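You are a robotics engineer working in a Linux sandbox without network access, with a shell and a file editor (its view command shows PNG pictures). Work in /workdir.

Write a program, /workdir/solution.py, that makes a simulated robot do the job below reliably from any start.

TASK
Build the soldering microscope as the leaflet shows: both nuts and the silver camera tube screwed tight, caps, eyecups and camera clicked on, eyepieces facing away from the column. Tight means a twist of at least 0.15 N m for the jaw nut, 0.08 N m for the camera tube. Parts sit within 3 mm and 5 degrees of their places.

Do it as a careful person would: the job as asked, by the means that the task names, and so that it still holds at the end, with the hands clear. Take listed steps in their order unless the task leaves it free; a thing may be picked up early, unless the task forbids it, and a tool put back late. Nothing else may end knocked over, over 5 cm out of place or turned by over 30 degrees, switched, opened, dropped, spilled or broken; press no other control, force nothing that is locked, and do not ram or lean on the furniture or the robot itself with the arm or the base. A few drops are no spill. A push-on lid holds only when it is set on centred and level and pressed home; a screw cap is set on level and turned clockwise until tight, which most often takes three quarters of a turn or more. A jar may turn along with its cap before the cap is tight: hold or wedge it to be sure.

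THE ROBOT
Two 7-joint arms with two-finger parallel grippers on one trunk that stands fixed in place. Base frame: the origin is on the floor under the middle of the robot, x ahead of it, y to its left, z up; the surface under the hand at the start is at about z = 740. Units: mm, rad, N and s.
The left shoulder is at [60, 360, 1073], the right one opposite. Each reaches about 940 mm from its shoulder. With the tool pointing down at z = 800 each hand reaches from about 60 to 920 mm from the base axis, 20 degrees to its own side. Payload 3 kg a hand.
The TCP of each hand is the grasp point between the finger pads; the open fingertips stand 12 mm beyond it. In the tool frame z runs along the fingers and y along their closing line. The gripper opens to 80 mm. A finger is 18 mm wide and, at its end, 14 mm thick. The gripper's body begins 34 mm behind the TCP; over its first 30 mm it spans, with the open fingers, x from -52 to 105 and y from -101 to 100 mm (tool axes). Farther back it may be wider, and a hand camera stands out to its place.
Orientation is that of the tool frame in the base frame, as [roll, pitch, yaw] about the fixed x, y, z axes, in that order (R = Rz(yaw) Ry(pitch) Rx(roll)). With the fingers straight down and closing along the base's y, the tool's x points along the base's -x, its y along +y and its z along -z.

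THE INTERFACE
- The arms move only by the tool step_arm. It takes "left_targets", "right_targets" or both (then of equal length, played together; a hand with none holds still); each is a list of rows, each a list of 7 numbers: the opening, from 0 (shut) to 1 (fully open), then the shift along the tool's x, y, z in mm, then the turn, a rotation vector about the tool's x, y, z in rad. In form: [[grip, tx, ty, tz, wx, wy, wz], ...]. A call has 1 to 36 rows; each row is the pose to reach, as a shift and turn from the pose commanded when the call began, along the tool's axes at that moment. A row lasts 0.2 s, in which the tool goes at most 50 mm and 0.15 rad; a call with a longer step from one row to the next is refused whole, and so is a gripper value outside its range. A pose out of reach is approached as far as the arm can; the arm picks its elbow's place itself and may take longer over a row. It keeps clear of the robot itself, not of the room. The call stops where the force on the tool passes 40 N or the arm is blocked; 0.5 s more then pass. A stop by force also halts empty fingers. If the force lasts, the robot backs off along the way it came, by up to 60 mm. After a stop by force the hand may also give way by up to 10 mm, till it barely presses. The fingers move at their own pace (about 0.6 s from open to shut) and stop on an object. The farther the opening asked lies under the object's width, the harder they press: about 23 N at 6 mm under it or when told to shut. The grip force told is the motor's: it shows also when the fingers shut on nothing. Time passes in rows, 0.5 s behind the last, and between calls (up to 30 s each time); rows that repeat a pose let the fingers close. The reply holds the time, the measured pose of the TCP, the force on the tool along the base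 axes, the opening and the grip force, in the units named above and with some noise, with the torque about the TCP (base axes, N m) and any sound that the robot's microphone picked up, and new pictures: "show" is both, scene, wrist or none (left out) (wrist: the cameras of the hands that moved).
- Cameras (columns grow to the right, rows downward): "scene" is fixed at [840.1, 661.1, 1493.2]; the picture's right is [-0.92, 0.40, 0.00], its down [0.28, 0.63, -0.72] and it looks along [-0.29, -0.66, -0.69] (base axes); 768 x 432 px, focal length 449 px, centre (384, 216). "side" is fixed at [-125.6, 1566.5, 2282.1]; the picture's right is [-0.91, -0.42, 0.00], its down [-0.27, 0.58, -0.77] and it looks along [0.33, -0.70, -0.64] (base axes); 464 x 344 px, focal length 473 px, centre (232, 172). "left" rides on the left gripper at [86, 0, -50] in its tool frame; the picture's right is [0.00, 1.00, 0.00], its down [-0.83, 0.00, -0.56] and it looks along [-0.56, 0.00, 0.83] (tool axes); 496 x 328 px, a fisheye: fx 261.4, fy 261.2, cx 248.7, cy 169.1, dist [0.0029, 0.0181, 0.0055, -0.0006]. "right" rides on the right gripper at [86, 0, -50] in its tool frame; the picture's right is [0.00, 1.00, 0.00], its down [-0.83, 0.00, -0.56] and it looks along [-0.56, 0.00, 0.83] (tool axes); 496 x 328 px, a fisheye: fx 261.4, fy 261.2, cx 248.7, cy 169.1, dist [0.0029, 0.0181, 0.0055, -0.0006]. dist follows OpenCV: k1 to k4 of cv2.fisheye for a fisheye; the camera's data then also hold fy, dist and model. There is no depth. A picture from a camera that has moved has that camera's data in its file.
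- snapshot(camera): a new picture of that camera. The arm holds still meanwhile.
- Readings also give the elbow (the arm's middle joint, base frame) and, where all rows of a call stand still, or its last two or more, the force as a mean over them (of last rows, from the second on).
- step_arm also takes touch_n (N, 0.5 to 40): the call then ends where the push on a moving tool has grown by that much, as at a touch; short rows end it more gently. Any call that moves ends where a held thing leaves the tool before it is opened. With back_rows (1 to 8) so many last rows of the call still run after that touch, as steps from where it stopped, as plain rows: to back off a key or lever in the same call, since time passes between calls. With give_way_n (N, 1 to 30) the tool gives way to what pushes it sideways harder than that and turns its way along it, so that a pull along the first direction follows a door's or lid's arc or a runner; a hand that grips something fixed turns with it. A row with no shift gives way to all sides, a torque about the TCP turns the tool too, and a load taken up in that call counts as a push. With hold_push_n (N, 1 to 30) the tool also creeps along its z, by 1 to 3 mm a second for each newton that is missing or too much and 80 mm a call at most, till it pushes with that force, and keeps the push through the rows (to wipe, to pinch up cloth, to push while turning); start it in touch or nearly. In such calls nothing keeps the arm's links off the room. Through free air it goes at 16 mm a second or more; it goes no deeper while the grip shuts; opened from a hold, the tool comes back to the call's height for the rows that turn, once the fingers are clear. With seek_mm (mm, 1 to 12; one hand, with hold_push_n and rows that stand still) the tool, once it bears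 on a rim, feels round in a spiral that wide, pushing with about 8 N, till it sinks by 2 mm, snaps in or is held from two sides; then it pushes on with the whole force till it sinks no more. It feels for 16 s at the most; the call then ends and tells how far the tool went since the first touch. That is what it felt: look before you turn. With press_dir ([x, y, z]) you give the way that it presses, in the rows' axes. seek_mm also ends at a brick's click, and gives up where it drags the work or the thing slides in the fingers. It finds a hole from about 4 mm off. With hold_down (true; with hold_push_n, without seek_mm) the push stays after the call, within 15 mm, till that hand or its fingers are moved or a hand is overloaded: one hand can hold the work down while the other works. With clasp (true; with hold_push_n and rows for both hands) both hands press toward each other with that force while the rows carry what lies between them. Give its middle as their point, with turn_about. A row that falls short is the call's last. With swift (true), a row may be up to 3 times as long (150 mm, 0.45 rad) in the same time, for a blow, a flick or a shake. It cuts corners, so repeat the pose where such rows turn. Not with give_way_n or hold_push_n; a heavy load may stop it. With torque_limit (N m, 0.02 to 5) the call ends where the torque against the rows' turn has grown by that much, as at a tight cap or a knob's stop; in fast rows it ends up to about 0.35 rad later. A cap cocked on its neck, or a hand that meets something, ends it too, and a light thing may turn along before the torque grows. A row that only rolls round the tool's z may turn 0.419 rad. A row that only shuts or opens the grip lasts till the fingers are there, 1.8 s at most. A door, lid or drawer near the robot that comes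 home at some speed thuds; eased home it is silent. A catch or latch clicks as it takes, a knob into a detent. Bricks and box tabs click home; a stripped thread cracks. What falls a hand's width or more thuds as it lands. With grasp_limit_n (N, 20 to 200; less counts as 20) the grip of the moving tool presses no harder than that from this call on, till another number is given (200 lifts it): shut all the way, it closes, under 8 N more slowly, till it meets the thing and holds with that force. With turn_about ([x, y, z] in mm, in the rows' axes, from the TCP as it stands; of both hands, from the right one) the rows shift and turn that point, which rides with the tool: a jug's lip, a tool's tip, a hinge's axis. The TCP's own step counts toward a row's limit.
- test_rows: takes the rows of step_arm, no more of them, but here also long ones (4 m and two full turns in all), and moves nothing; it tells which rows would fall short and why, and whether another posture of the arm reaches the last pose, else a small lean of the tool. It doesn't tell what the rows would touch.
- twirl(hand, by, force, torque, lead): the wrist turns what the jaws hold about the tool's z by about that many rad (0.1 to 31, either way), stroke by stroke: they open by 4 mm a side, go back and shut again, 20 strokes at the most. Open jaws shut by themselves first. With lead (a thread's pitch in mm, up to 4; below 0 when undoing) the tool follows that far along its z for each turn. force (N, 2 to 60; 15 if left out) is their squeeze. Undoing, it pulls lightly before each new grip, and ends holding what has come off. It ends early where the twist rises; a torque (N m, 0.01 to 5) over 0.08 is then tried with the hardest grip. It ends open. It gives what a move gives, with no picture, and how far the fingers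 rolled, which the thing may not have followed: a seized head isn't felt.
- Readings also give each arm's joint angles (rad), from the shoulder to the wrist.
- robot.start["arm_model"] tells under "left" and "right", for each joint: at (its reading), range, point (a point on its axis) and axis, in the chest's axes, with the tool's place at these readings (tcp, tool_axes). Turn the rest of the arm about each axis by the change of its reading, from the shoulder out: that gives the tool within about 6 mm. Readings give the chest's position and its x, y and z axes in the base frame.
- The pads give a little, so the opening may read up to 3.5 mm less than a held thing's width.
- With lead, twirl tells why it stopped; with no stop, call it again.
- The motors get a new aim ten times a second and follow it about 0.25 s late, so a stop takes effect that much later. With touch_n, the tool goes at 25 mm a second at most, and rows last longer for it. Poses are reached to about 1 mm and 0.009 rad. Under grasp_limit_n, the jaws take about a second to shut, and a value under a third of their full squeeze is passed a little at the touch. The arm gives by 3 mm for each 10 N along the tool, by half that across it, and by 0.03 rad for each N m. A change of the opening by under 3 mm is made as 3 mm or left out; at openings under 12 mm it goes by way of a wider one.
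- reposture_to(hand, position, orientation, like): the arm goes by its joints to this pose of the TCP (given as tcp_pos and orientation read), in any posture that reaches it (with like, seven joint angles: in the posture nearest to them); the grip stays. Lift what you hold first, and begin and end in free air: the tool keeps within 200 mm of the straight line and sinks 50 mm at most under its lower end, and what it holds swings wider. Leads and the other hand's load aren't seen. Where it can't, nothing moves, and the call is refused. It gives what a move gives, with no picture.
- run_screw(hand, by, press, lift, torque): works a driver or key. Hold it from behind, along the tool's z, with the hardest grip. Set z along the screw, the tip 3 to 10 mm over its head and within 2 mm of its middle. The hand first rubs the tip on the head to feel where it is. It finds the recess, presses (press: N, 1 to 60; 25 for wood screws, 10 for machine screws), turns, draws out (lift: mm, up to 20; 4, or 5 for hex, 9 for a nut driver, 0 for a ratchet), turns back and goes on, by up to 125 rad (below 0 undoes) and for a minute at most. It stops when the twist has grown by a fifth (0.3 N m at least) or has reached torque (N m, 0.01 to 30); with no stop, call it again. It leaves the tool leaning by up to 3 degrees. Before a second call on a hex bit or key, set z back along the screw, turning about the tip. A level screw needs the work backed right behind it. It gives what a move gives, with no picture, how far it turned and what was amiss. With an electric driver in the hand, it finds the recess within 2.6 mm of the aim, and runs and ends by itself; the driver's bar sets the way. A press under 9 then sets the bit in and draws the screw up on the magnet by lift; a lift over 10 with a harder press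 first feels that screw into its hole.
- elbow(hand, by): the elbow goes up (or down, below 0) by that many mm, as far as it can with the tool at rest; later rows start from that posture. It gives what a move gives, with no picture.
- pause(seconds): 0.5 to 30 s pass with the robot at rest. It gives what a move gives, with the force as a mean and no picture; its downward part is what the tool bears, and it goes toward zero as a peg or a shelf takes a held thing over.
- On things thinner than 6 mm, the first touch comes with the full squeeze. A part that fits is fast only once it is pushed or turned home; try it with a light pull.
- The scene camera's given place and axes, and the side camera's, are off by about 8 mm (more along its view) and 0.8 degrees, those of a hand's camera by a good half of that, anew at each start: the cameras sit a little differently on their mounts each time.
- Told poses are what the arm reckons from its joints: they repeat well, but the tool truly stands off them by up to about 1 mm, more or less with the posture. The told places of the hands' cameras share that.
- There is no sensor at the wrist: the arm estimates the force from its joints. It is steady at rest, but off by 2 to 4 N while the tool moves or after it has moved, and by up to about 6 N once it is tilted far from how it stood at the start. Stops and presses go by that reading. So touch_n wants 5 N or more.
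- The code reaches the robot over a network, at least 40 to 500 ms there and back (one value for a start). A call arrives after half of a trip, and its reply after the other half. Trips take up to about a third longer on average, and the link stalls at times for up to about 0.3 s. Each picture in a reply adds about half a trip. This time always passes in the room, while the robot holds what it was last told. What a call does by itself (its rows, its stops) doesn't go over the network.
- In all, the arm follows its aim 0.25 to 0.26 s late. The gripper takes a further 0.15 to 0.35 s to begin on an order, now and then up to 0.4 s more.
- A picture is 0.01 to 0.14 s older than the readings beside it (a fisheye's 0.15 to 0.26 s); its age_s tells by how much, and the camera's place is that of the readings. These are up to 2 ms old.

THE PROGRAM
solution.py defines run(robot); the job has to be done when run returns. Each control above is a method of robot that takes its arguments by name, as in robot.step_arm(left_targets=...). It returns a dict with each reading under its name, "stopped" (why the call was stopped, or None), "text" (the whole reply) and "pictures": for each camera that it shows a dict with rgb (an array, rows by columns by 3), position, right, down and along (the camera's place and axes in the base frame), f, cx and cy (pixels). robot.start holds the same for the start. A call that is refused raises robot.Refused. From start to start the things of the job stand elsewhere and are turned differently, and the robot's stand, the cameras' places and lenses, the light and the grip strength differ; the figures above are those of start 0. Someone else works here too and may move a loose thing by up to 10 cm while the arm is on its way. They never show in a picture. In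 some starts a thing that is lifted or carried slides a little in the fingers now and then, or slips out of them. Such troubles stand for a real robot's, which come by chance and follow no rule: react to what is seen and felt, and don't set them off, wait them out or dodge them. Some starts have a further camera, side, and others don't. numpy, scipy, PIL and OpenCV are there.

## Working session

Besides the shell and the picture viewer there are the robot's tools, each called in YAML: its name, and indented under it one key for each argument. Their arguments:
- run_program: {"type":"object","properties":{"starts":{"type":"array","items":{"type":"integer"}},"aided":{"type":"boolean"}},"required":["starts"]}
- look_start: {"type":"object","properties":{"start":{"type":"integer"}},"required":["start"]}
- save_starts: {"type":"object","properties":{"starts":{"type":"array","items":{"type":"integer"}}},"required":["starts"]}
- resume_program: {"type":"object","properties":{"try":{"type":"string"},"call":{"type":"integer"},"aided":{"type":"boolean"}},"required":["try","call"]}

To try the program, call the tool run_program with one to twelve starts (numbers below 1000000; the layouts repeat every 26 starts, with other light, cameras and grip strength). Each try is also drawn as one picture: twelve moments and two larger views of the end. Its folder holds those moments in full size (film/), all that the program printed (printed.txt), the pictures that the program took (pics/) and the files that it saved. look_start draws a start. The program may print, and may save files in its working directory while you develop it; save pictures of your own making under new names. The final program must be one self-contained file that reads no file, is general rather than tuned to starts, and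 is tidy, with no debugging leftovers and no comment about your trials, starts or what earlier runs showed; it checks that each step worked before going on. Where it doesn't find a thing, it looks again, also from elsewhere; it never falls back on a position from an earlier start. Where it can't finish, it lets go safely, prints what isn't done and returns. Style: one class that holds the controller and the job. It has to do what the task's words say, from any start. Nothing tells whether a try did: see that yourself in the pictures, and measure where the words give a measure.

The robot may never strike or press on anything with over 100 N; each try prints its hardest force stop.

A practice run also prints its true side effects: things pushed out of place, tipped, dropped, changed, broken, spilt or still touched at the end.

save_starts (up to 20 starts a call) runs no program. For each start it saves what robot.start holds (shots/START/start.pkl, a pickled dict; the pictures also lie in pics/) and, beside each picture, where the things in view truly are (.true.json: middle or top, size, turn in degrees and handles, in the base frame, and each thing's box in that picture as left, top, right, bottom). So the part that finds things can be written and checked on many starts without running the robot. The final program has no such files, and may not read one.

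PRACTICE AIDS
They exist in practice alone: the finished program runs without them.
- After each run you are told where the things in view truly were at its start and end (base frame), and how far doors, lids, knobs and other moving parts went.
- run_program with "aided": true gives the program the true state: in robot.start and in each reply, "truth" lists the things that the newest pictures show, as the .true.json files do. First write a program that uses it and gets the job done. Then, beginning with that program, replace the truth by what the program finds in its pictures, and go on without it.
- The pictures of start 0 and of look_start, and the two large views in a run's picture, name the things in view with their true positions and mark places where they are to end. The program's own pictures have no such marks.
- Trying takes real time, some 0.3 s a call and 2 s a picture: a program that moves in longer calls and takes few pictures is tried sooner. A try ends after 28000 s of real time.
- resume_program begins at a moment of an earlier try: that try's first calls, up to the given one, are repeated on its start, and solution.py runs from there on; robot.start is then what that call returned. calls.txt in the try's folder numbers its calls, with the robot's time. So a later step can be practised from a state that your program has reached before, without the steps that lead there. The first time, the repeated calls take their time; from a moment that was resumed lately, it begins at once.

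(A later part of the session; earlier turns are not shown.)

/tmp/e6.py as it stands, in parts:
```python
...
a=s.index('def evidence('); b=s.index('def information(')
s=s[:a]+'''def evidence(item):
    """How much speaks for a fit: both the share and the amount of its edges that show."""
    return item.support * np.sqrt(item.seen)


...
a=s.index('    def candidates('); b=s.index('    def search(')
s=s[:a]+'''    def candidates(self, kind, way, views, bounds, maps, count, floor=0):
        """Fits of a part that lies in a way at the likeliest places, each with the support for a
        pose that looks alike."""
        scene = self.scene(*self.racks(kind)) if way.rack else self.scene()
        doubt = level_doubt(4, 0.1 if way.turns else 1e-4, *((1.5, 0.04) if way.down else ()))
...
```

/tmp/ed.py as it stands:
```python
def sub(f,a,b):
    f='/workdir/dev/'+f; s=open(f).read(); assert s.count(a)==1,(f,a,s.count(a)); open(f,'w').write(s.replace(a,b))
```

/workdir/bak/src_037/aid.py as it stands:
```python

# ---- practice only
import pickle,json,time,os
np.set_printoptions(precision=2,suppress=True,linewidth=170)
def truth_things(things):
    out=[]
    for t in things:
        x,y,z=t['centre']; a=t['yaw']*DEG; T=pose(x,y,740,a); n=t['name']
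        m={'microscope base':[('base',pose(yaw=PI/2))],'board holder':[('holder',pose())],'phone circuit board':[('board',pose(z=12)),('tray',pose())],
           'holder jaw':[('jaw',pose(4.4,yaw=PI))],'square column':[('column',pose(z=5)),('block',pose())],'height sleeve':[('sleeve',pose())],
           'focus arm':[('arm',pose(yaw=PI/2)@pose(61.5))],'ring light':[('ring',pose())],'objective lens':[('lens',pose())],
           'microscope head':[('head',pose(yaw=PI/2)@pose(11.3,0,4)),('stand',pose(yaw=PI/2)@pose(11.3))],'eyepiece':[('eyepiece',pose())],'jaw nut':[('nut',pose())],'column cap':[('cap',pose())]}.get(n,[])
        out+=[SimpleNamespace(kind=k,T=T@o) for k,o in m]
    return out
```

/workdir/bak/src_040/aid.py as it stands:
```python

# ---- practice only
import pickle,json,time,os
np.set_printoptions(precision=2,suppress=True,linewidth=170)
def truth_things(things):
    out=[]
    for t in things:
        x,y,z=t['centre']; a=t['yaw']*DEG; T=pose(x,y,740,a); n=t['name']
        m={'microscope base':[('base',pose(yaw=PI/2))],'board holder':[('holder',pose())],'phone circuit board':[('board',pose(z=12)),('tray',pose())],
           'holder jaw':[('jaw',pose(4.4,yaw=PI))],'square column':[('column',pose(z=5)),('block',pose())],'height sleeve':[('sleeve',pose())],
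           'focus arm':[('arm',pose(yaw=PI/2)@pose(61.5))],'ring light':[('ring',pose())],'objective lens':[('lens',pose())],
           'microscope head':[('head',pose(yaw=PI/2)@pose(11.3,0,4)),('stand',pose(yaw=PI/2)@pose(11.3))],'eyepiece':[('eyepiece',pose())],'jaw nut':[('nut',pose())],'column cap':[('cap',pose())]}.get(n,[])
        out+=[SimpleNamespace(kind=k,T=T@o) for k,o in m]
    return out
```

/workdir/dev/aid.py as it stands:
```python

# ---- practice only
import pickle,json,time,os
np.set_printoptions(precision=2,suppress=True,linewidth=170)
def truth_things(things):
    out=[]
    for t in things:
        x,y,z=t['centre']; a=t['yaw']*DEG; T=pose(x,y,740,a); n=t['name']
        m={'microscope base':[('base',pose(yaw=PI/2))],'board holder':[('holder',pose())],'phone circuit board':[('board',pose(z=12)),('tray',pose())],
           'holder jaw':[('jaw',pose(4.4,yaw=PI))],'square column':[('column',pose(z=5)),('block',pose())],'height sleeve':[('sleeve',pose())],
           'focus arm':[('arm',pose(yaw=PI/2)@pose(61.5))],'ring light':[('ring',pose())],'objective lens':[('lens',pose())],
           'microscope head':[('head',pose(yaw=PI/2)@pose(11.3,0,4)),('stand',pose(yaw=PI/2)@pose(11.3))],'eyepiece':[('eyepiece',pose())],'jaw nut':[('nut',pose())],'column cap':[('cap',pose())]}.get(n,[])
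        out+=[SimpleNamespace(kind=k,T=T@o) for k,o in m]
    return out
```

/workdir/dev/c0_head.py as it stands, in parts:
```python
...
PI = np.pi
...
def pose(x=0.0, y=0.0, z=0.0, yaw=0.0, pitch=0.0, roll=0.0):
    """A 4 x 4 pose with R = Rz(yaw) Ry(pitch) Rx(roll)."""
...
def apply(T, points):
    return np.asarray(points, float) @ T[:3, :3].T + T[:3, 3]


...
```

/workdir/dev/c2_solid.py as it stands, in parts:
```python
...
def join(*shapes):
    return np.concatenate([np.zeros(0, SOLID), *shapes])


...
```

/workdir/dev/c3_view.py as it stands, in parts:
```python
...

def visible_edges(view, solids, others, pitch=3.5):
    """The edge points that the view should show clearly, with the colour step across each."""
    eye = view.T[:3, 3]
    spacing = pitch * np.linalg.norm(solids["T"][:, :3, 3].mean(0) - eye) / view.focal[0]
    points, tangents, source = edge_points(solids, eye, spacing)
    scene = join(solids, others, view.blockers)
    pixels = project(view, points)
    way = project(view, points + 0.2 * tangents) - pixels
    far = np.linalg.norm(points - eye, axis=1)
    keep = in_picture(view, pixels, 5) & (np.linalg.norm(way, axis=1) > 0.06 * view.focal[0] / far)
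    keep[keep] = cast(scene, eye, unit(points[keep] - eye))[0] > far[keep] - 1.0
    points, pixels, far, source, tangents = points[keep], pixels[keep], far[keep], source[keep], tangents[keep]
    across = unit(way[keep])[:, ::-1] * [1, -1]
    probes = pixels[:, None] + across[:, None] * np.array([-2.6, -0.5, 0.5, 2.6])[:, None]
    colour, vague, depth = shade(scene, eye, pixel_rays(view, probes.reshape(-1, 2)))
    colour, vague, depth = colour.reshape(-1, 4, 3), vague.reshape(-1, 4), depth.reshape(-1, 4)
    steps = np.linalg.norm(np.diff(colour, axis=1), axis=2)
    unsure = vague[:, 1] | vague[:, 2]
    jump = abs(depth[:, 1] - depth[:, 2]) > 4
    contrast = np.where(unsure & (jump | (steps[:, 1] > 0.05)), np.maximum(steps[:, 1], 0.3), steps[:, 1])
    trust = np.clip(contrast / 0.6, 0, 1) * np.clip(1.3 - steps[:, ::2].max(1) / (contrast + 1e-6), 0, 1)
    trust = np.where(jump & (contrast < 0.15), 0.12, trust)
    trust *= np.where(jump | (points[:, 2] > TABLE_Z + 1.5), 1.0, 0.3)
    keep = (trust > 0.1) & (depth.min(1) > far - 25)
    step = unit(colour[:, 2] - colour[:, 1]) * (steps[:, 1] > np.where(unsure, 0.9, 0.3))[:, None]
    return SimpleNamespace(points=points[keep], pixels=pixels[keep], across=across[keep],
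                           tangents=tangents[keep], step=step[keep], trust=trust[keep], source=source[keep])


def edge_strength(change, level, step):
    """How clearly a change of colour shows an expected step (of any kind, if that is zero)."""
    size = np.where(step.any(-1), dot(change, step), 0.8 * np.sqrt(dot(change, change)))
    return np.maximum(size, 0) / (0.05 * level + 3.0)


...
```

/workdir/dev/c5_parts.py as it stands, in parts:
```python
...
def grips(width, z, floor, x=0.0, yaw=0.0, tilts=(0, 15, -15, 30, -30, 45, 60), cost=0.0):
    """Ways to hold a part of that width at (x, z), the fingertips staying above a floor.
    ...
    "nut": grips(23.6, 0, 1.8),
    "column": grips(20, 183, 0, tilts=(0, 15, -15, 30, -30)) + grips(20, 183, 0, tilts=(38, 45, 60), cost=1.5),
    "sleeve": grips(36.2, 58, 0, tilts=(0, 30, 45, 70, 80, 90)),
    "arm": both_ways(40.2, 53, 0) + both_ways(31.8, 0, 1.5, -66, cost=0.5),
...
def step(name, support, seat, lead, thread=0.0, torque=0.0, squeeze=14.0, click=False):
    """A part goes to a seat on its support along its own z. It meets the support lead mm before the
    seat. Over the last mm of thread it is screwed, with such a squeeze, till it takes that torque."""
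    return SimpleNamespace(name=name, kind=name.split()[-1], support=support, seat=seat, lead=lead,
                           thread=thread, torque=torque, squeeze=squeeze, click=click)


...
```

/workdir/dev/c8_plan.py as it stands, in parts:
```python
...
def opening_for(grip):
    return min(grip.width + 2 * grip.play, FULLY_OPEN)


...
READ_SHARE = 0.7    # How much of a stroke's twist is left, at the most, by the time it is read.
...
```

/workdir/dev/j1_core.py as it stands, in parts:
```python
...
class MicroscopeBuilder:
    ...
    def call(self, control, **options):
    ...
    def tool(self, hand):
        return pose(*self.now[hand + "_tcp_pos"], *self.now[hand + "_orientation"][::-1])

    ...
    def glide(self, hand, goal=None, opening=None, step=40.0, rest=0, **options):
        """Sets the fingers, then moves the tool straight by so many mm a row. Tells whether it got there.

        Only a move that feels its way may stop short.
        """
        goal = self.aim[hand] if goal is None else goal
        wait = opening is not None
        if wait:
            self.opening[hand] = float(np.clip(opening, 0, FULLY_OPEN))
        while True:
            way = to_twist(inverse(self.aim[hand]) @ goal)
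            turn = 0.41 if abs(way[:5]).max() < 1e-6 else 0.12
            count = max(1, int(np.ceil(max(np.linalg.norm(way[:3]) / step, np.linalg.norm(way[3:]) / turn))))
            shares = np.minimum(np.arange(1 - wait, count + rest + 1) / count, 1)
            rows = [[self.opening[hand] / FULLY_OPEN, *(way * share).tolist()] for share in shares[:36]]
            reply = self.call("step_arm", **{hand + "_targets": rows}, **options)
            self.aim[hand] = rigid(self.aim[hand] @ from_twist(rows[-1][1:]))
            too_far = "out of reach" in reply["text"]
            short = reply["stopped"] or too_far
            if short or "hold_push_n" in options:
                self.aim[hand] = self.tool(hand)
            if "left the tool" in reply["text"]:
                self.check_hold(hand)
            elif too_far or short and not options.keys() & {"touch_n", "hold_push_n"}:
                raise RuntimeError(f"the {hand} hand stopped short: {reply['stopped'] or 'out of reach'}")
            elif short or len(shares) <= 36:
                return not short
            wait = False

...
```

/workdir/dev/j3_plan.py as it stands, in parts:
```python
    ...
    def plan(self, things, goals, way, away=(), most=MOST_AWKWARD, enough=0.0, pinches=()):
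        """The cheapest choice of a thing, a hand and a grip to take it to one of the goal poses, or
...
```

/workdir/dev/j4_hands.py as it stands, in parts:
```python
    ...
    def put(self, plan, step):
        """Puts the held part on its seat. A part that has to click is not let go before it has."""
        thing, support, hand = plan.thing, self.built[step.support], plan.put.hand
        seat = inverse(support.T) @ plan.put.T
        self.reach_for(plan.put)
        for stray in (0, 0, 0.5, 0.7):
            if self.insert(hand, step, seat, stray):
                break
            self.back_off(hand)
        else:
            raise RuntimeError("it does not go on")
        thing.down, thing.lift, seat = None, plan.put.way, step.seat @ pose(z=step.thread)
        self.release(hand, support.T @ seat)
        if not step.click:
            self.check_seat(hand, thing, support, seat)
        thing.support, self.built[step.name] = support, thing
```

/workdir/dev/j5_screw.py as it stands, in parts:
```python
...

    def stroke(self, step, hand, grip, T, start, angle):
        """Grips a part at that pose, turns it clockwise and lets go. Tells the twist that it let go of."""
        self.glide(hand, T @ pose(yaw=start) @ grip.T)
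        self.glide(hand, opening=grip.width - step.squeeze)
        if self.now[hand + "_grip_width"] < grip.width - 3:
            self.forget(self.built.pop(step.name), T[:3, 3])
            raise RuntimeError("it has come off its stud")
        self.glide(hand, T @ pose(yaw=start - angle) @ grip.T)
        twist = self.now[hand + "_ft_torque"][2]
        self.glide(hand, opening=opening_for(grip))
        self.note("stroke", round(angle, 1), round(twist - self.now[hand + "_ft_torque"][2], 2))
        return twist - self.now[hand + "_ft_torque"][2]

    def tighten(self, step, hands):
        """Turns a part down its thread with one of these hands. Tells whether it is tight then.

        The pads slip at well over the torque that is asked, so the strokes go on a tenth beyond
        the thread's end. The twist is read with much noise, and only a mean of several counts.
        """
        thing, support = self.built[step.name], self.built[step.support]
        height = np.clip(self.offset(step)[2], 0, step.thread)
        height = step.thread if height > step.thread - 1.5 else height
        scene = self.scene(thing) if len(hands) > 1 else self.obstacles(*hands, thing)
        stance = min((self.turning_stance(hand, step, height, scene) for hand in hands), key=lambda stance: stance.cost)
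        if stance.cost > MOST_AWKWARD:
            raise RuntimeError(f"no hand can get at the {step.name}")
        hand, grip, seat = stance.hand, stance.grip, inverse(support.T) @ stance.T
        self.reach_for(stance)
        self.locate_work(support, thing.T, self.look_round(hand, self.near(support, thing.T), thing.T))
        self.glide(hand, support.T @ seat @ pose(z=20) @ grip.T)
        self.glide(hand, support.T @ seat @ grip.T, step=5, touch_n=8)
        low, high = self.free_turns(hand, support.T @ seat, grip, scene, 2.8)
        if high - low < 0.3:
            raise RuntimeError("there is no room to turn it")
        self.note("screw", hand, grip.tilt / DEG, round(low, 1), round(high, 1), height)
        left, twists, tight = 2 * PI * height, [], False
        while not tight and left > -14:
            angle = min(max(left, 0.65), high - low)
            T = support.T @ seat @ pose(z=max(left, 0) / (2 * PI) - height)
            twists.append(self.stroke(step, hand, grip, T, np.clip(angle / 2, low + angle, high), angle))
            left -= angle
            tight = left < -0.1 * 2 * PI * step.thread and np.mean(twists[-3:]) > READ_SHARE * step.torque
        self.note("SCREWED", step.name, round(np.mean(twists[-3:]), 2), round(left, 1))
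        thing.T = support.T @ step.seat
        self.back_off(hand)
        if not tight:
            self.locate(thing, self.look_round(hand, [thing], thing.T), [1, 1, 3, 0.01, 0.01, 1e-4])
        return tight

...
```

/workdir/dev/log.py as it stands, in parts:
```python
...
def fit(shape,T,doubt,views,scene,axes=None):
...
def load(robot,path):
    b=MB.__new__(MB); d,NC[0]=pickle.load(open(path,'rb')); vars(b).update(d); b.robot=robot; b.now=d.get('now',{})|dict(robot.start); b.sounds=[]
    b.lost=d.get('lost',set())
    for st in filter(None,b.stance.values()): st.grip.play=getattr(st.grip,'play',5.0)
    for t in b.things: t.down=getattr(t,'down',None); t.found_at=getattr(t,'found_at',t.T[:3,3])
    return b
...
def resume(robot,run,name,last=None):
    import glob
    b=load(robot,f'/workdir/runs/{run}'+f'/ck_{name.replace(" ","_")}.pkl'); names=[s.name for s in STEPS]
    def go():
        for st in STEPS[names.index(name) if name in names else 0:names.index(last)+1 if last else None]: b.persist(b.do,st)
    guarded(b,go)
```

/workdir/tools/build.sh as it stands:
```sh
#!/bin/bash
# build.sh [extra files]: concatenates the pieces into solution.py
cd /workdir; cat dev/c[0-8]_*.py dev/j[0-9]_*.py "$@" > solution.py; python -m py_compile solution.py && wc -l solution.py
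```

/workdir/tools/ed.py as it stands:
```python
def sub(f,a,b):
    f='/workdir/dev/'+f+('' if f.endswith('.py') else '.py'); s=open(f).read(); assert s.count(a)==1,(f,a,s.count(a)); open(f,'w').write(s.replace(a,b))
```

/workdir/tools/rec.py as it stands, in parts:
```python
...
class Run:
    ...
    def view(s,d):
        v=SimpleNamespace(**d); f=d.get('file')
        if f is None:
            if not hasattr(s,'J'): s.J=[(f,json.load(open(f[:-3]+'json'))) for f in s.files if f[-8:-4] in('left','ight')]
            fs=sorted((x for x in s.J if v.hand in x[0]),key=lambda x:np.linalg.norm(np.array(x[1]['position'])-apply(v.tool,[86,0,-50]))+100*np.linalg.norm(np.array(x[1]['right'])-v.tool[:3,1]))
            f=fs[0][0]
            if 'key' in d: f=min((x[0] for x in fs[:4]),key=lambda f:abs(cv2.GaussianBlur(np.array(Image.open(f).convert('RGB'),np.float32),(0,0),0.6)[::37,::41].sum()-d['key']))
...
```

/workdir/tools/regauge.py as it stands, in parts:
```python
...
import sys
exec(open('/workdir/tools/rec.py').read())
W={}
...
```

```bash
cd /workdir; export OMP_NUM_THREADS=1 OPENBLAS_NUM_THREADS=1; cat > /tmp/e.py <<'E'
exec(open('tools/ed.py').read())
sub('c3_view','''    keep = (trust > 0.1) & (depth.min(1) > far - 25)
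''','''    nearer = (far[:, None] - depth).clip(0)
    keep = (trust > 0.1) & (nearer[:, 1:3] < 25).all(1) & (nearer[:, ::3] < 25 + 5 * nearer[:, 1:3]).all(1)
''')
sub('c5_parts','''    "column": grips(20, 183, 0, tilts=(0, 15, -15, 30, -30)) + grips(20, 183, 0, tilts=(38, 45, 60), cost=1.5),
''','''    "column": (grips(20, 183, 0, tilts=(0, 15, -15, -30)) + grips(20, 183, 0, tilts=(23, 30), cost=0.5)
               + grips(20, 183, 0, tilts=(38, 45, 60), cost=2.0)),
''')
sub('j4_hands','''        else:
            raise RuntimeError("it does not go on")''','''        else:
            plan.put.grip.cost += 1
            raise RuntimeError("it does not go on")''')
sub('j4_hands','''        """Puts the held part on its seat. A part that has to click is not let go before it has."""''','''        """Puts the held part on its seat. A part that has to click is not let go before it has.

        A grip with which that fails counts as more awkward from then on.
        """''')
sub('j1_core','''            turn = 0.41 if abs(way[:5]).max() < 1e-6 else 0.12
''','''            turn = min(0.41 if abs(way[:5]).max() < 1e-6 else 0.12, step / 60)
''')
sub('j1_core','''        """Sets the fingers, then moves the tool straight by so many mm a row. Tells whether it got there.''','''        """Sets the fingers, then moves the tool straight by so many mm, or degrees, a row at most. Tells
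        whether it got there.''')
sub('j5_screw','''    def stroke(self, step, hand, grip, T, start, angle):
        """Grips a part at that pose, turns it clockwise and lets go. Tells the twist that it let go of."""''','''    def stroke(self, step, hand, grip, T, start, angle, pace):
        """Grips a part at that pose, turns it clockwise and lets go. Tells the twist that it let go of."""''')
sub('j5_screw','''        self.glide(hand, T @ pose(yaw=start - angle) @ grip.T)
        twist = self.now[hand + "_ft_torque"][2]
        self.glide(hand, opening=opening_for(grip))
''','''        self.glide(hand, T @ pose(yaw=start - angle) @ grip.T, step=pace, rest=2)
        twist = self.now[hand + "_ft_torque"][2]
        self.glide(hand, opening=opening_for(grip), rest=2)
''')
sub('j5_screw','''            twists.append(self.stroke(step, hand, grip, T, np.clip(angle / 2, low + angle, high), angle))
''','''            start = np.clip(angle / 2, low + angle, high)
            twists.append(self.stroke(step, hand, grip, T, start, angle, 40 if left - angle > 0.5 else 4))
''')
sub('j5_screw','angle = min(max(left, 0.65), high - low)','angle = min(max(left - 0.6, 0.65), high - low)')
E
cp dev/c3_view.py /tmp/c3_old.py; python /tmp/e.py; cat > /tmp/cmp.py <<'E'
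exec(open('/workdir/tools/rec.py').read())
new=visible_edges; src=open('/tmp/c3_old.py').read(); exec(src[src.index('def visible_edges'):src.index('def edge_strength')]); old=visible_edges
import collections; D=collections.defaultdict(list)
for n in sys.argv[1:]:
    r=Run(n)
    for i,x in enumerate(r.R):
        if x['who']=='gauge' and x['doubt'][0]>1 and x['kind']!='column' or x['kind']=='cup' and x['who']=='gauge': continue
        if i%2 and x['kind']!='column': continue
        V=[r.view(v) for v in x['views']]; R=[]
        for visible_edges in (old,new): R.append(fit(x['shape'],x['T0'],x['doubt'],V,x['scene'],x['axes']))
        P=x['shape']['T'][:,:3,3]; d=np.linalg.norm(apply(R[0].T,P)-apply(R[1].T,P),axis=1).max()
        D[x['who'],x['kind'][:14]].append((d,R[1].support-R[0].support,R[1].seen/max(R[0].seen,1)))
        if x['kind']=='column' and n.endswith('166') and i in(111,112,113,125,126,127): print(i,[(round(a.support,2),round(a.seen),(a.move*[1,1,1,57,57,57]).round(1)[[0,2,4]].tolist()) for a in R])
for k,v in sorted(D.items()):
    v=np.array(v)
    if v[:,0].max()>0.15 or abs(v[:,1]).max()>0.03: print(k,len(v),'max move %.2f dsup %.2f..%.2f seen x%.2f'%(v[:,0].max(),v[:,1].min(),v[:,1].max(),v[:,2].max()))
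E
(python /tmp/cmp.py 049_start166 > /tmp/a0 & python /tmp/cmp.py 049_start160 > /tmp/a1; wait); cat /tmp/a0 /tmp/a1
```

```text
111 [(np.float64(0.46), 89, [-0.2, 0.0, -0.3]), (np.float64(0.46), 89, [-0.2, 0.0, -0.3])]
112 [(np.float64(0.51), 98, [-1.4, -0.5, 2.5]), (np.float64(0.51), 98, [-1.4, -0.5, 2.5])]
113 [(np.float64(0.51), 98, [-1.5, -0.5, 2.5]), (np.float64(0.51), 98, [-1.5, -0.5, 2.5])]
125 [(np.float64(0.49), 94, [-0.0, -0.1, -0.4]), (np.float64(0.49), 94, [-0.0, -0.1, -0.4])]
126 [(np.float64(0.59), 82, [2.1, -2.3, -2.8]), (np.float64(0.59), 82, [2.1, -2.3, -2.8])]
127 [(np.float64(0.63), 78, [2.9, -2.8, -2.9]), (np.float64(0.63), 78, [2.9, -2.8, -2.9])]
('line_up', 'base') 4 max move 0.02 dsup -0.06..-0.06 seen x1.13
('locate_head', 'head+eyepiece+') 8 max move 8.74 dsup -0.04..0.01 seen x1.04
('locate_head', 'head+tube') 8 max move 9.09 dsup -0.09..0.01 seen x1.02
('locate_work', 'base') 8 max move 0.03 dsup -0.07..0.00 seen x1.14
('locate_work', 'base+column') 1 max move 0.01 dsup -0.07..-0.07 seen x1.16
('locate_work', 'head') 17 max move 2.06 dsup -0.01..0.01 seen x1.04
('locate_work', 'head+eyepiece') 5 max move 6.05 dsup -0.00..0.00 seen x1.02
('locate_work', 'head+tube') 5 max move 0.35 dsup -0.00..0.00 seen x1.03
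('pick', 'sleeve') 1 max move 0.00 dsup -0.04..-0.04 seen x1.08
('locate_head', 'head+eyepiece+') 8 max move 7.98 dsup -0.01..0.01 seen x1.01
('locate_head', 'head+tube') 8 max move 14.24 dsup -0.01..0.01 seen x1.03
('locate_work', 'base') 2 max move 0.02 dsup -0.06..0.00 seen x1.14
('locate_work', 'base+column') 1 max move 0.02 dsup -0.07..-0.07 seen x1.15
('locate_work', 'head') 17 max move 1.74 dsup -0.05..0.00 seen x1.04
('locate_work', 'head+eyepiece') 4 max move 3.10 dsup -0.02..0.03 seen x1.02
('locate_work', 'head+tube') 5 max move 4.97 dsup -0.07..0.00 seen x1.01
('pick', 'ring') 5 max move 0.61 dsup -0.07..0.00 seen x1.16
```

```bash
cd /workdir; cp /tmp/c3_old.py dev/c3_view.py; grep "== before first nut" runs/049_start16[34]/trace.txt runs/049_start181/trace.txt; cat > dev/r7.py <<'E'

def run(robot):
    resume(robot,open('/workdir/dev/which.txt').read().strip(),'first nut','second nut')
    print(' '.join(l.split()[3] if 'stroke' in l else '|' for l in open('trace.txt') if l.startswith(('* stroke 0','* screw'))))
E
echo 049_start164 > dev/which.txt; tools/build.sh dev/aid.py dev/log.py dev/r7.py
```

```text
runs/049_start163/trace.txt:== before first nut call 174 clock 376.9 cpu 92
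runs/049_start164/trace.txt:== before first nut call 190 clock 474.8 cpu 99
runs/049_start181/trace.txt:== before first nut call 166 clock 370.8 cpu 93
2629 solution.py
```

resume_program:
  try: "049_start164"
  call: 190

```text
start 164: the program ran to its end; ended at 1677 s after 531 calls; force stops 0; side effects: none; picture: runs/050_start164/film.png
truly, at the start (base frame, mm): microscope base middle [607.0, 55.0, 775.0], turned -96.0 degrees; board holder middle [554.0, 506.0, 758.0], turned -172.0 degrees; phone circuit board middle [437.0, 228.0, 754.0], turned -86.0 degrees; holder jaw middle [601.0, 261.0, 745.0], turned 167.0 degrees; holder jaw middle [453.0, 349.0, 745.0], turned 136.0 degrees; square column middle [687.0, 209.0, 845.0], turned -82.0 degrees; height sleeve middle [790.0, 190.0, 775.0], turned 131.0 degrees; focus arm middle [750.0, 327.0, 769.0], turned 79.0 degrees; ring light middle [562.0, -178.0, 758.0], turned -157.0 degrees; objective lens middle [597.0, -328.0, 754.0], turned -154.0 degrees; microscope head middle [666.0, -108.0, 806.0], turned -89.0 degrees; eyepiece middle [747.0, -220.0, 763.0], turned 174.0 degrees; eyepiece middle [807.0, 129.0, 763.0], turned 175.0 degrees; jaw nut middle [566.0, 365.0, 747.0], turned 50.0 degrees; jaw nut middle [497.0, -75.0, 747.0], turned -130.0 degrees; column cap middle [410.0, 117.0, 748.0], turned 161.0 degrees
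truly, at the end (base frame, mm): microscope base middle [607.0, 55.0, 775.0], turned -96.0 degrees; board holder middle [582.0, 58.0, 778.0], turned 84.0 degrees; phone circuit board middle [582.0, 58.0, 780.0], turned -96.0 degrees; holder jaw middle [586.0, 101.0, 785.0], turned 83.0 degrees; holder jaw middle [577.0, 15.0, 785.0], turned -96.0 degrees; square column middle [687.0, 209.0, 845.0], turned -82.0 degrees; height sleeve middle [790.0, 190.0, 775.0], turned 131.0 degrees; focus arm middle [750.0, 327.0, 769.0], turned 79.0 degrees; ring light middle [562.0, -178.0, 758.0], turned -157.0 degrees; objective lens middle [597.0, -328.0, 754.0], turned -154.0 degrees; microscope head middle [666.0, -108.0, 806.0], turned -89.0 degrees; eyepiece middle [747.0, -220.0, 763.0], turned 174.0 degrees; eyepiece middle [807.0, 129.0, 763.0], turned 175.0 degrees; jaw nut middle [577.0, 11.0, 797.0], turned 2.0 degrees; jaw nut middle [587.0, 105.0, 797.0], turned -144.0 degrees; column cap middle [410.0, 117.0, 748.0], turned 161.0 degrees
#194 TROUBLE the nut is not where it was; #194 SEARCH ['nut'] [566. 365.]; #202 SEARCH ['nut'] [549. 290.]; #402 SCREWED first nut -0.0 -14.4; #408 TROUBLE it does not get tight; #483 SCREWED first nut 0.11 -11.1; #665 SCREWED second nut 0.02 -14.4; #671 TROUBLE it does not get tight; #719 SCREWED second nut 0.14 -6.2
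calls 721 clock 1677.0 cpu 57
| -0.01 -0.02 -0.01 0.13 0.02 0.1 0.07 0.02 0.13 0.07 0.03 -0.03 -0.03 -0.07 -0.07 -0.03 -0.07 -0.1 -0.01 -0.09 -0.01 -0.03 0.03 | 0.06 -0.06 0.06 0.01 -0.07 -0.05 0.0 -0.02 -0.04 -0.07 -0.05 0.09 -0.01 -0.02 0.07 0.13 0.13 | -0.03 -0.02 0.0 0.15 -0.05 0.05 -0.04 -0.01 -0.05 0.0 0.02 -0.02 0.04 0.0 0.06 0.01 0.08 -0.06 0.08 0.02 0.11 0.0 -0.06 | 0.02 -0.03 -0.04 0.06 0.0 0.04 0.04 0.11 0.16 0.16
```

```bash
cd /workdir; grep -A3 "  #37[5-8] " runs/050_start164/trace.txt | head -8 | cut -c1-120; cat > dev/r6.py <<'E'

def run(robot):
    b=MB.__new__(MB); d,_=pickle.load(open('/workdir/runs/050_start164/ck_first_nut.pkl','rb')); vars(b).update(d); b.robot=robot; b.now=dict(robot.start); h='left'
    b.aim[h]=b.tool(h); b.opening[h]=33.6; T0=b.tool(h)
    def nut():
        r=b.call('snapshot',camera='scene'); t=[t for t in r['truth'] if t['name']=='jaw nut']; t=min(t,key=lambda t:np.linalg.norm(np.array(t['centre'])-T0[:3,3])); return t['yaw']
    def tz(): return b.now[h+'_ft_torque'][2]
    print('start',nut(),b.now[h+'_grip_width'])
    for k in range(2):
        b.glide(h,T0@pose(yaw=-0.7),opening=33.6); b.glide(h,rest=3); out=[f'{tz():.2f}']; b.glide(h,opening=9.6,rest=2)
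        for a in np.arange(-0.7,0.41,0.05): b.glide(h,T0@pose(yaw=a),rest=2); out.append(f"{tz()*100:.0f}/{b.now[h+'_grip_width']}")
        b.glide(h,opening=33.6,rest=2); print(*out,tz(),nut())
    for end in np.arange(-0.3,0.31,0.05):
        b.glide(h,T0@pose(yaw=end-0.65),opening=33.6); b.glide(h,opening=9.6); b.glide(h,T0@pose(yaw=end),step=4,rest=2); a=tz()
        b.glide(h,opening=33.6,rest=2); print(f'{end:.2f}:{a-tz():.2f}:{nut()}',end=' ')
E
tools/build.sh dev/aid.py dev/log.py dev/r6.py
```

```text
  #375 step_ l [] p=[577.2  10.9 803.9] F=[-0.7 -1.9 -0.3] Tz=-0.01 w=33.6 g=0.2 t=911.8 
  #376 step_ l [] p=[577.1  10.7 804. ] F=[-1.1 -1.2  1. ] Tz=0.03 w=23.0 g=33.1 t=913.6 
  #377 step_ l [] p=[577.6  10.4 804.2] F=[ 1.1 -0.5 -0.8] Tz=-0.14 w=22.7 g=32.8 t=916.9 
  #378 step_ l [] p=[577.7  10.4 804.2] F=[ 0.6  0.  -1.2] Tz=-0.07 w=33.6 g=0.1 t=918.9 
* stroke 0.7 -0.07
  #379 step_ l [] p=[577.7  10.5 804.1] F=[-0.8  0.1 -2.4] Tz=0.03 w=33.6 g=0.0 t=920.2 
  #380 step_ l [] p=[577.4  10.2 804.1] F=[ 0.7 -1.1 -2.5] Tz=0.0 w=23.0 g=33.5 t=921.7 
2640 solution.py
```

resume_program:
  try: "050_start164"
  call: 378
  aided: true

```text
start 164: the program ran to its end; ended at 1125 s after 122 calls; force stops 0; side effects: none; picture: runs/051_start164/film.png
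truly, at the start (base frame, mm): microscope base middle [607.0, 55.0, 775.0], turned -96.0 degrees; board holder middle [554.0, 506.0, 758.0], turned -172.0 degrees; phone circuit board middle [437.0, 228.0, 754.0], turned -86.0 degrees; holder jaw middle [601.0, 261.0, 745.0], turned 167.0 degrees; holder jaw middle [453.0, 349.0, 745.0], turned 136.0 degrees; square column middle [687.0, 209.0, 845.0], turned -82.0 degrees; height sleeve middle [790.0, 190.0, 775.0], turned 131.0 degrees; focus arm middle [750.0, 327.0, 769.0], turned 79.0 degrees; ring light middle [562.0, -178.0, 758.0], turned -157.0 degrees; objective lens middle [597.0, -328.0, 754.0], turned -154.0 degrees; microscope head middle [666.0, -108.0, 806.0], turned -89.0 degrees; eyepiece middle [747.0, -220.0, 763.0], turned 174.0 degrees; eyepiece middle [807.0, 129.0, 763.0], turned 175.0 degrees; jaw nut middle [566.0, 365.0, 747.0], turned 50.0 degrees; jaw nut middle [497.0, -75.0, 747.0], turned -130.0 degrees; column cap middle [410.0, 117.0, 748.0], turned 161.0 degrees
truly, at the end (base frame, mm): microscope base middle [607.0, 55.0, 775.0], turned -96.0 degrees; board holder middle [582.0, 57.0, 778.0], turned 84.0 degrees; phone circuit board middle [582.0, 57.0, 780.0], turned -96.0 degrees; holder jaw middle [587.0, 100.0, 785.0], turned 83.0 degrees; holder jaw middle [577.0, 14.0, 785.0], turned -96.0 degrees; square column middle [687.0, 209.0, 845.0], turned -82.0 degrees; height sleeve middle [790.0, 190.0, 775.0], turned 131.0 degrees; focus arm middle [750.0, 327.0, 769.0], turned 79.0 degrees; ring light middle [562.0, -178.0, 758.0], turned -157.0 degrees; objective lens middle [597.0, -328.0, 754.0], turned -154.0 degrees; microscope head middle [666.0, -105.0, 806.0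], turned -99.0 degrees; eyepiece middle [747.0, -220.0, 763.0], turned 174.0 degrees; eyepiece middle [807.0, 129.0, 763.0], turned 175.0 degrees; jaw nut middle [577.0, 11.0, 797.0], turned -1.0 degrees; jaw nut middle [497.0, -75.0, 747.0], turned -130.0 degrees; column cap middle [410.0, 117.0, 748.0], turned 161.0 degrees
start 9.0 33.6
-0.01 10/23.0 1/23.0 -16/23.0 9/22.7 2/22.7 16/22.7 27/22.7 49/22.7 21/23.0 21/23.0 35/23.0 14/23.0 11/23.0 3/23.0 13/22.7 1/22.7 19/22.7 14/22.7 31/22.7 24/23.0 4/23.0 5/23.0 18/23.0 0.11 6.0
0.06 15/23.0 7/23.0 -1/23.0 9/23.0 16/22.7 21/22.7 2/22.7 14/22.7 18/22.7 2/23.0 13/23.0 15/23.0 17/23.0 -2/23.0 6/23.0 -12/22.7 2/22.7 13/22.7 17/22.7 23/22.7 27/23.0 15/23.0 13/23.0 -0.03 4.0
-0.30:0.16:3.0 -0.25:0.21:3.0 -0.20:0.25:2.0 -0.15:0.26:2.0 -0.10:0.18:1.0 -0.05:0.19:1.0 -0.00:0.01:1.0 0.05:0.06:0.0 0.10:0.03:0.0 0.15:-0.09:0.0 0.20:0.07:0.0 0.25:0.17:-1.0 0.30:0.19:-1.0
```

```bash
cd /workdir; python - <<'E'
s=open('dev/j5_screw.py').read()
a=s.index('        left, twists, tight = 2 * PI * height'); b=s.index('        thing.T = support.T @ step.seat\n')
s=s[:a]+'''        left, twists, tight = 2 * PI * height, [], False
        while not tight and left > -14:
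            if left > 1.2:
                angle, pace = min(left - 0.6, high - low), 40
            else:
                angle, pace = min(0.95, high - low) * self.chance.uniform(0.5, 1), 4
            T = support.T @ seat @ pose(z=max(left, 0) / (2 * PI) - height)
            twists.append(self.stroke(step, hand, grip, T, np.clip(0.5, low + angle, high), angle, pace))
            left -= angle
            tight = left < -0.1 * 2 * PI * step.thread and np.mean(twists[-4:]) > READ_SHARE * step.torque
        self.note("SCREWED", step.name, round(np.mean(twists[-4:]), 2), round(left, 1))
'''+s[b:]
a=s.index("        The pads slip at well over"); b=s.index('        """\n        thing, support = self.built[step.name]')
s=s[:a]+'''        The pads slip at well over the torque that is asked, so slow strokes go on a tenth beyond
        the thread's end. The twist that is read rises and falls as they slip over the knurl, so
        these strokes differ in length, and only the mean of several counts.
'''+s[b:]
open('dev/j5_screw.py','w').write(s)
E
sed -i 's/^READ_SHARE = 0.7 .*/READ_SHARE = 0.7    # How much of the highest twist is read on average, at the most, once the pads slip./' dev/c8_plan.py; sed -n '/def tighten/,/def screw/p' dev/j5_screw.py; sed -n '/== before head/,/== before tube/p' runs/049_start179/trace.txt | grep "^\*"; sed -n '/== before ring/,/== before head/p' runs/049_start179/trace.txt | grep "^\*"; for r in runs/049_*; do grep -c "head error" $r/trace.txt | tr '\n' ' '; grep -A2 "SCREWED tube" $r/trace.txt >/dev/null; sed -n '/SCREWED tube/,$p' $r/trace.txt | grep "head error" | awk '{printf "%s ",$4}'; grep "hold head" $r/trace.txt; done
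```

```text
    def tighten(self, step, hands):
        """Turns a part down its thread with one of these hands. Tells whether it is tight then.

        The pads slip at well over the torque that is asked, so slow strokes go on a tenth beyond
        the thread's end. The twist that is read rises and falls as they slip over the knurl, so
        these strokes differ in length, and only the mean of several counts.
        """
        thing, support = self.built[step.name], self.built[step.support]
        height = np.clip(self.offset(step)[2], 0, step.thread)
        height = step.thread if height > step.thread - 1.5 else height
        scene = self.scene(thing) if len(hands) > 1 else self.obstacles(*hands, thing)
        stance = min((self.turning_stance(hand, step, height, scene) for hand in hands), key=lambda stance: stance.cost)
        if stance.cost > MOST_AWKWARD:
            raise RuntimeError(f"no hand can get at the {step.name}")
        hand, grip, seat = stance.hand, stance.grip, inverse(support.T) @ stance.T
        self.reach_for(stance)
        self.locate_work(support, thing.T, self.look_round(hand, self.near(support, thing.T), thing.T))
        self.glide(hand, support.T @ seat @ pose(z=20) @ grip.T)
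        self.glide(hand, support.T @ seat @ grip.T, step=5, touch_n=8)
        low, high = self.free_turns(hand, support.T @ seat, grip, scene, 2.8)
        if high - low < 0.3:
            raise RuntimeError("there is no room to turn it")
        self.note("screw", hand, grip.tilt / DEG, round(low, 1), round(high, 1), height)
        left, twists, tight = 2 * PI * height, [], False
        while not tight and left > -14:
            if left > 1.2:
                angle, pace = min(left - 0.6, high - low), 40
            else:
                angle, pace = min(0.95, high - low) * self.chance.uniform(0.5, 1), 4
            T = support.T @ seat @ pose(z=max(left, 0) / (2 * PI) - height)
            twists.append(self.stroke(step, hand, grip, T, np.clip(0.5, low + angle, high), angle, pace))
            left -= angle
            tight = left < -0.1 * 2 * PI * step.thread and np.mean(twists[-4:]) > READ_SHARE * step.torque
        self.note("SCREWED", step.name, round(np.mean(twists[-4:]), 2), round(left, 1))
        thing.T = support.T @ step.seat
        self.back_off(hand)
        if not tight:
            self.locate(thing, self.look_round(hand, [thing], thing.T), [1, 1, 3, 0.01, 0.01, 1e-4])
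        return tight

    def screw(self, step):
* pick head [ 638.8  -154.3   743.54] right 0 [ 8.  0. 85.] 0.0 0.0 0.0
* inserted True [-0.19  0.07  0.96 -0.19  0.09 -0.  ] []
* off head [ 0.63 -0.41  0.09 -0.19 -0.42 -0.11]
* pick ring [784.07 -37.57 739.98] left 60 [ 0.    0.   41.35] 0.0 2.4 2.2
* inserted True [ 0.12  0.57 -0.67  0.26 -0.09 -0.02] []
* off ring [ 0.44  0.23  3.57 -0.86 -0.63  0.  ]
* TROUBLE it does not sit right
* pick ring [533.49  14.05 871.82] left 0 [ 0.   0.  39.3] 0.0 0.1 1.1
* slid ring [-2.4  2.8  0.8]
* slid ring [-0.4  2.8  2. ]
* slid ring [0.2 1.1 0.6]
* inserted True [ 0.39  0.16  1.52 -0.05  0.21  0.04] []
* off ring [ 0.47  0.31  0.13  0.06 -0.23 -0.  ]
* pick lens [ 618.35 -387.88  739.48] right 0 [ 0.   0.  31.8] 0.0 0.1 0.5
* inserted True [ 0.57  0.2   0.44  0.23 -0.06  0.1 ] []
* off lens [-0.68  0.16  0.77  0.01  0.62  0.  ]
2 -0.4 0.7 * hold head left 29.6 70 0.6
3 -0.1 2.4 1.3 * hold head right 29.6 70 0.6
2 0.2 -1.2 * hold head right 29.6 70 0.6
2 -0.2 1.0 * hold head right 29.6 70 0.6
2 -0.7 1.1 * hold head left 29.6 70 0.6
3 0.0 2.4 1.1 * hold head left 29.6 70 0.7
2 -0.2 -0.4 * hold head left 29.6 70 0.6
3 1.1 3.8 1.6 * hold head left 29.6 70 0.7
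2 0.2 0.9 * hold head left 29.6 70 0.6
2 -0.5 0.1 * hold head right 29.6 70 0.6
2 0.4 0.7 * hold head right 29.6 70 0.6
5 40.8 1.1 1.8 * hold head right 29.6 70 1.6
```

```bash
cd /workdir && ls dev tools && cat tools/build.sh && wc -l dev/c*.py dev/j*.py && cat dev/log.py
```

```text
dev:
aid.py
ba2.pkl
c0_head.py
c1_kin.py
c2_solid.py
c3_view.py
c4_hand.py
c5_parts.py
c6_fit.py
c7_search.py
c8_plan.py
dims.py
e1.py
e2.py
e3.py
e4.py
e5.py
j1_core.py
j2_see.py
j3_plan.py
j4_hands.py
j5_screw.py
j6_job.py
lib0.py
log.py
old
r1.py
r2.py
r3.py
r4.py
r5.py
r6.py
r7.py
which.txt

tools:
ba.py
build.sh
core.py
crops.py
diag.py
diag2.py
dimfit.py
ed.py
events.py
falls.py
feas.py
feas2.py
geo.py
groups.py
held.py
hold.py
ins.py
lost.py
mc.py
mock.py
mon.sh
mont.py
moved.py
nuts.py
offs.py
plan.py
plan2.py
rec.py
refit.py
regauge.py
seek.py
slides.py
sv.py
top.py
tr.sh
tube.py
up.py
#!/bin/bash
# build.sh [extra files]: concatenates the pieces into solution.py
cd /workdir; cat dev/c[0-8]_*.py dev/j[0-9]_*.py "$@" > solution.py; python -m py_compile solution.py && wc -l solution.py
   102 dev/c0_head.py
    81 dev/c1_kin.py
   172 dev/c2_solid.py
   130 dev/c3_view.py
    61 dev/c4_hand.py
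   320 dev/c5_parts.py
   167 dev/c6_fit.py
   116 dev/c7_search.py
    92 dev/c8_plan.py
   257 dev/j1_core.py
   188 dev/j2_see.py
   198 dev/j3_plan.py
   347 dev/j4_hands.py
   196 dev/j5_screw.py
   102 dev/j6_job.py
  2529 total

# ---- practice only: logging and checkpoints
import traceback,sys
REC=[]; TR=[]; NC=[0]; VERB=[False]; MB=MicroscopeBuilder; BRIEF=[]
def _t(line): open('trace.txt','a').write(line+'\n')
def _note(self,*a):
    line=' '.join(str(x) for x in a); _t('* '+line)
    if a[0] in('TROUBLE','ASIDE','SEARCH','SCREWED') or VERB[0]: BRIEF.append(f'#{NC[0]} '+line)
MB.note=_note
_call=MB.call
def _c(self,control,**o):
    try: r=_call(self,control,**o)
    finally: NC[0]+=1
    if 'truth' in r and r['pictures']: TR.append((NC[0],r['truth'],[(t.kind,t.T.copy(),next((h for h in HANDS if self.held[h] is t),None),getattr(t,'in_hand',None)) for t in self.things],{h:self.tool(h) for h in HANDS}))
    h=o.get('hand') or ('left' if 'left_targets' in o else 'right')
    if control!='snapshot':
        t=r['text']; extra=' | '.join(l for l in t.split('\n') if not l.startswith(('left_','right_','left joints','right joints','clock','chest','Picture','picture')) and l.strip())
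        _t(f"  #{NC[0]} {control[:5]} {h[0]} {[k for k in o if k not in('hand','left_targets','right_targets','position','orientation','like')]} p={np.array(r[h+'_tcp_pos'])} F={np.array(r[h+'_wrist_force'])} Tz={r[h+'_ft_torque'][2]} w={r[h+'_grip_width']} g={r[h+'_finger_force']} t={r['clock']} {extra.replace('; the commanded pose now lies on the row'+chr(39)+'s line, as far along as the tool got','').replace('the force on the tool changed by as much as was asked','touch')[:400]}")
        if 'heard' in extra and 'snap' not in extra: BRIEF.append(f'#{NC[0]} '+extra[extra.index('heard'):][:30])
    return r
MB.call=_c
_look=MB.look
def _l(self,hand,goal=None):
    v=_look(self,hand,goal); v.n=NC[0]; v.key=float(v.image[::37,::41].sum()); return v
MB.look=_l
_fit=fit
def fit(shape,T,doubt,views,scene,axes=None):
    it=_fit(shape,T,doubt,views,scene,axes); f=sys._getframe(1); loc=f.f_locals
    while f.f_code.co_name in('sight','sight_head','<genexpr>','locate','trial'): f=f.f_back
    who=f.f_code.co_name
    if who not in('candidates','lost_candidates','leaning_fit') and not (who=='gauge' and doubt[0]==3 and it.support<0.4):
        kind=[k for k in SHAPES if SHAPES[k] is shape]; kind=kind[0] if kind else '+'.join(t.kind for t in loc.get('things',[]))
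        REC.append(dict(who=who,kind=kind,shape=shape,T0=T,T=it.T,doubt=doubt,axes=axes,scene=scene,support=it.support,call=NC[0],views=[{k:x for k,x in vars(v).items() if k not in('image','layers')} for v in views]))
        _t(f"  [{len(REC)-1}] {who} {kind} sup {it.support:.2f} seen {it.seen:.0f} move {it.move*[1,1,1,57,57,57]} err {it.error[:3]}")
    return it
def _wrap(name,before=None,after=None):
    old=getattr(MB,name)
    def new(self,*a,**k):
        if before: before(self,*a,**k)
        r=old(self,*a,**k)
        return after(self,r,*a,**k) if after else r
    setattr(MB,name,new)
def _cands(self,r,kind,*a):
    r=list(r)
    if kind not in self.lost or len(a)==4: _t(f'  cand {kind} '+' '.join(f'{i.T[0,3]:.0f},{i.T[1,3]:.0f},{i.T[2,3]-740:.0f}{"d"+str(i.down) if i.down else ""}:{i.support:.2f}/{i.seen:.0f}'.replace(', ',',') for i in sorted(r,key=lambda i:-i.rank)[:5]))
    return r
_wrap('candidates',after=_cands); _wrap('lost_candidates',after=_cands)
_wrap('pick',lambda b,p:b.note('pick',p.thing.kind,p.thing.T[:3,3],p.take.hand,round(p.take.grip.tilt/DEG),p.take.grip.T[:3,3],p.take.grip.skew,round(p.take.cost,1),round(p.put.cost,1)))
_wrap('set_down',lambda b,s:b.note('ASIDE',b.held[s.hand].kind,s.T[:2,3].round()))
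_wrap('look_about',lambda b,p:b.note('SEARCH',[k for k in KIT if b.missing(k)],p[:2].round()))
_wrap('persist',lambda b,f,*a:save(b,a[0].name if a else f.__name__))
def _short(self,r,hand,step,seat,stray):
    self.note('inserted',r,to_twist(inverse(self.built[step.support].T@seat)@self.tool(hand)@self.held[hand].in_hand)*[1,1,1,57,57,57],self.sounds)
    if not r: BRIEF.append(f'#{NC[0]} not in: {step.name}')
    return r
_wrap('insert',after=_short)
_gauge=MB.gauge
def _g(self,hand,views):
    t=self.held[hand]; a=t.in_hand.copy(); r=_gauge(self,hand,views); d=to_twist(t.in_hand@inverse(a))
    if np.linalg.norm(d[:3])>1 or np.linalg.norm(d[3:])>0.03: _t(f'* slid {t.kind} {(d*[1,1,1,57,57,57]).round(1)[[0,2,4]]}')
    if np.linalg.norm(d[:3])>5 or np.linalg.norm(d[3:])>0.1: BRIEF.append(f'#{NC[0]} slid {t.kind} {(d*[1,1,1,57,57,57]).round(0).astype(int)[[0,2,4]]}')
    return r
MB.gauge=_g
def save(b,name):
    pickle.dump(({k:v for k,v in vars(b).items() if k not in('robot',)}|{'now':{k:v for k,v in b.now.items() if k not in('pictures','truth')}},NC[0]),open(f'ck_{name.replace(" ","_")}.pkl','wb')); _t(f"== before {name} call {NC[0]} clock {b.now['clock']} cpu {time.process_time():.0f}")
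def load(robot,path):
    b=MB.__new__(MB); d,NC[0]=pickle.load(open(path,'rb')); vars(b).update(d); b.robot=robot; b.now=d.get('now',{})|dict(robot.start); b.sounds=[]
    b.lost=d.get('lost',set())
    for st in filter(None,b.stance.values()): st.grip.play=getattr(st.grip,'play',5.0)
    for t in b.things: t.down=getattr(t,'down',None); t.found_at=getattr(t,'found_at',t.T[:3,3])
    return b
def finish(b):
    save(b,'end'); pickle.dump(REC,open('rec.pkl','wb')); pickle.dump(TR,open('truth.pkl','wb')); open('brief.txt','w').write('; '.join(BRIEF)); print('; '.join(BRIEF)[-500:]); print('calls',NC[0],'clock',b.now['clock'],'cpu',round(time.process_time()))
def guarded(b,f):
    try: f()
    except Exception: traceback.print_exc(file=sys.stdout)
    finish(b)
def run(robot):
    b=MB(robot); guarded(b,b.build)
def resume(robot,run,name,last=None):
    import glob
    b=load(robot,f'/workdir/runs/{run}'+f'/ck_{name.replace(" ","_")}.pkl'); names=[s.name for s in STEPS]
    def go():
        for st in STEPS[names.index(name) if name in names else 0:names.index(last)+1 if last else None]: b.persist(b.do,st)
    guarded(b,go)
```

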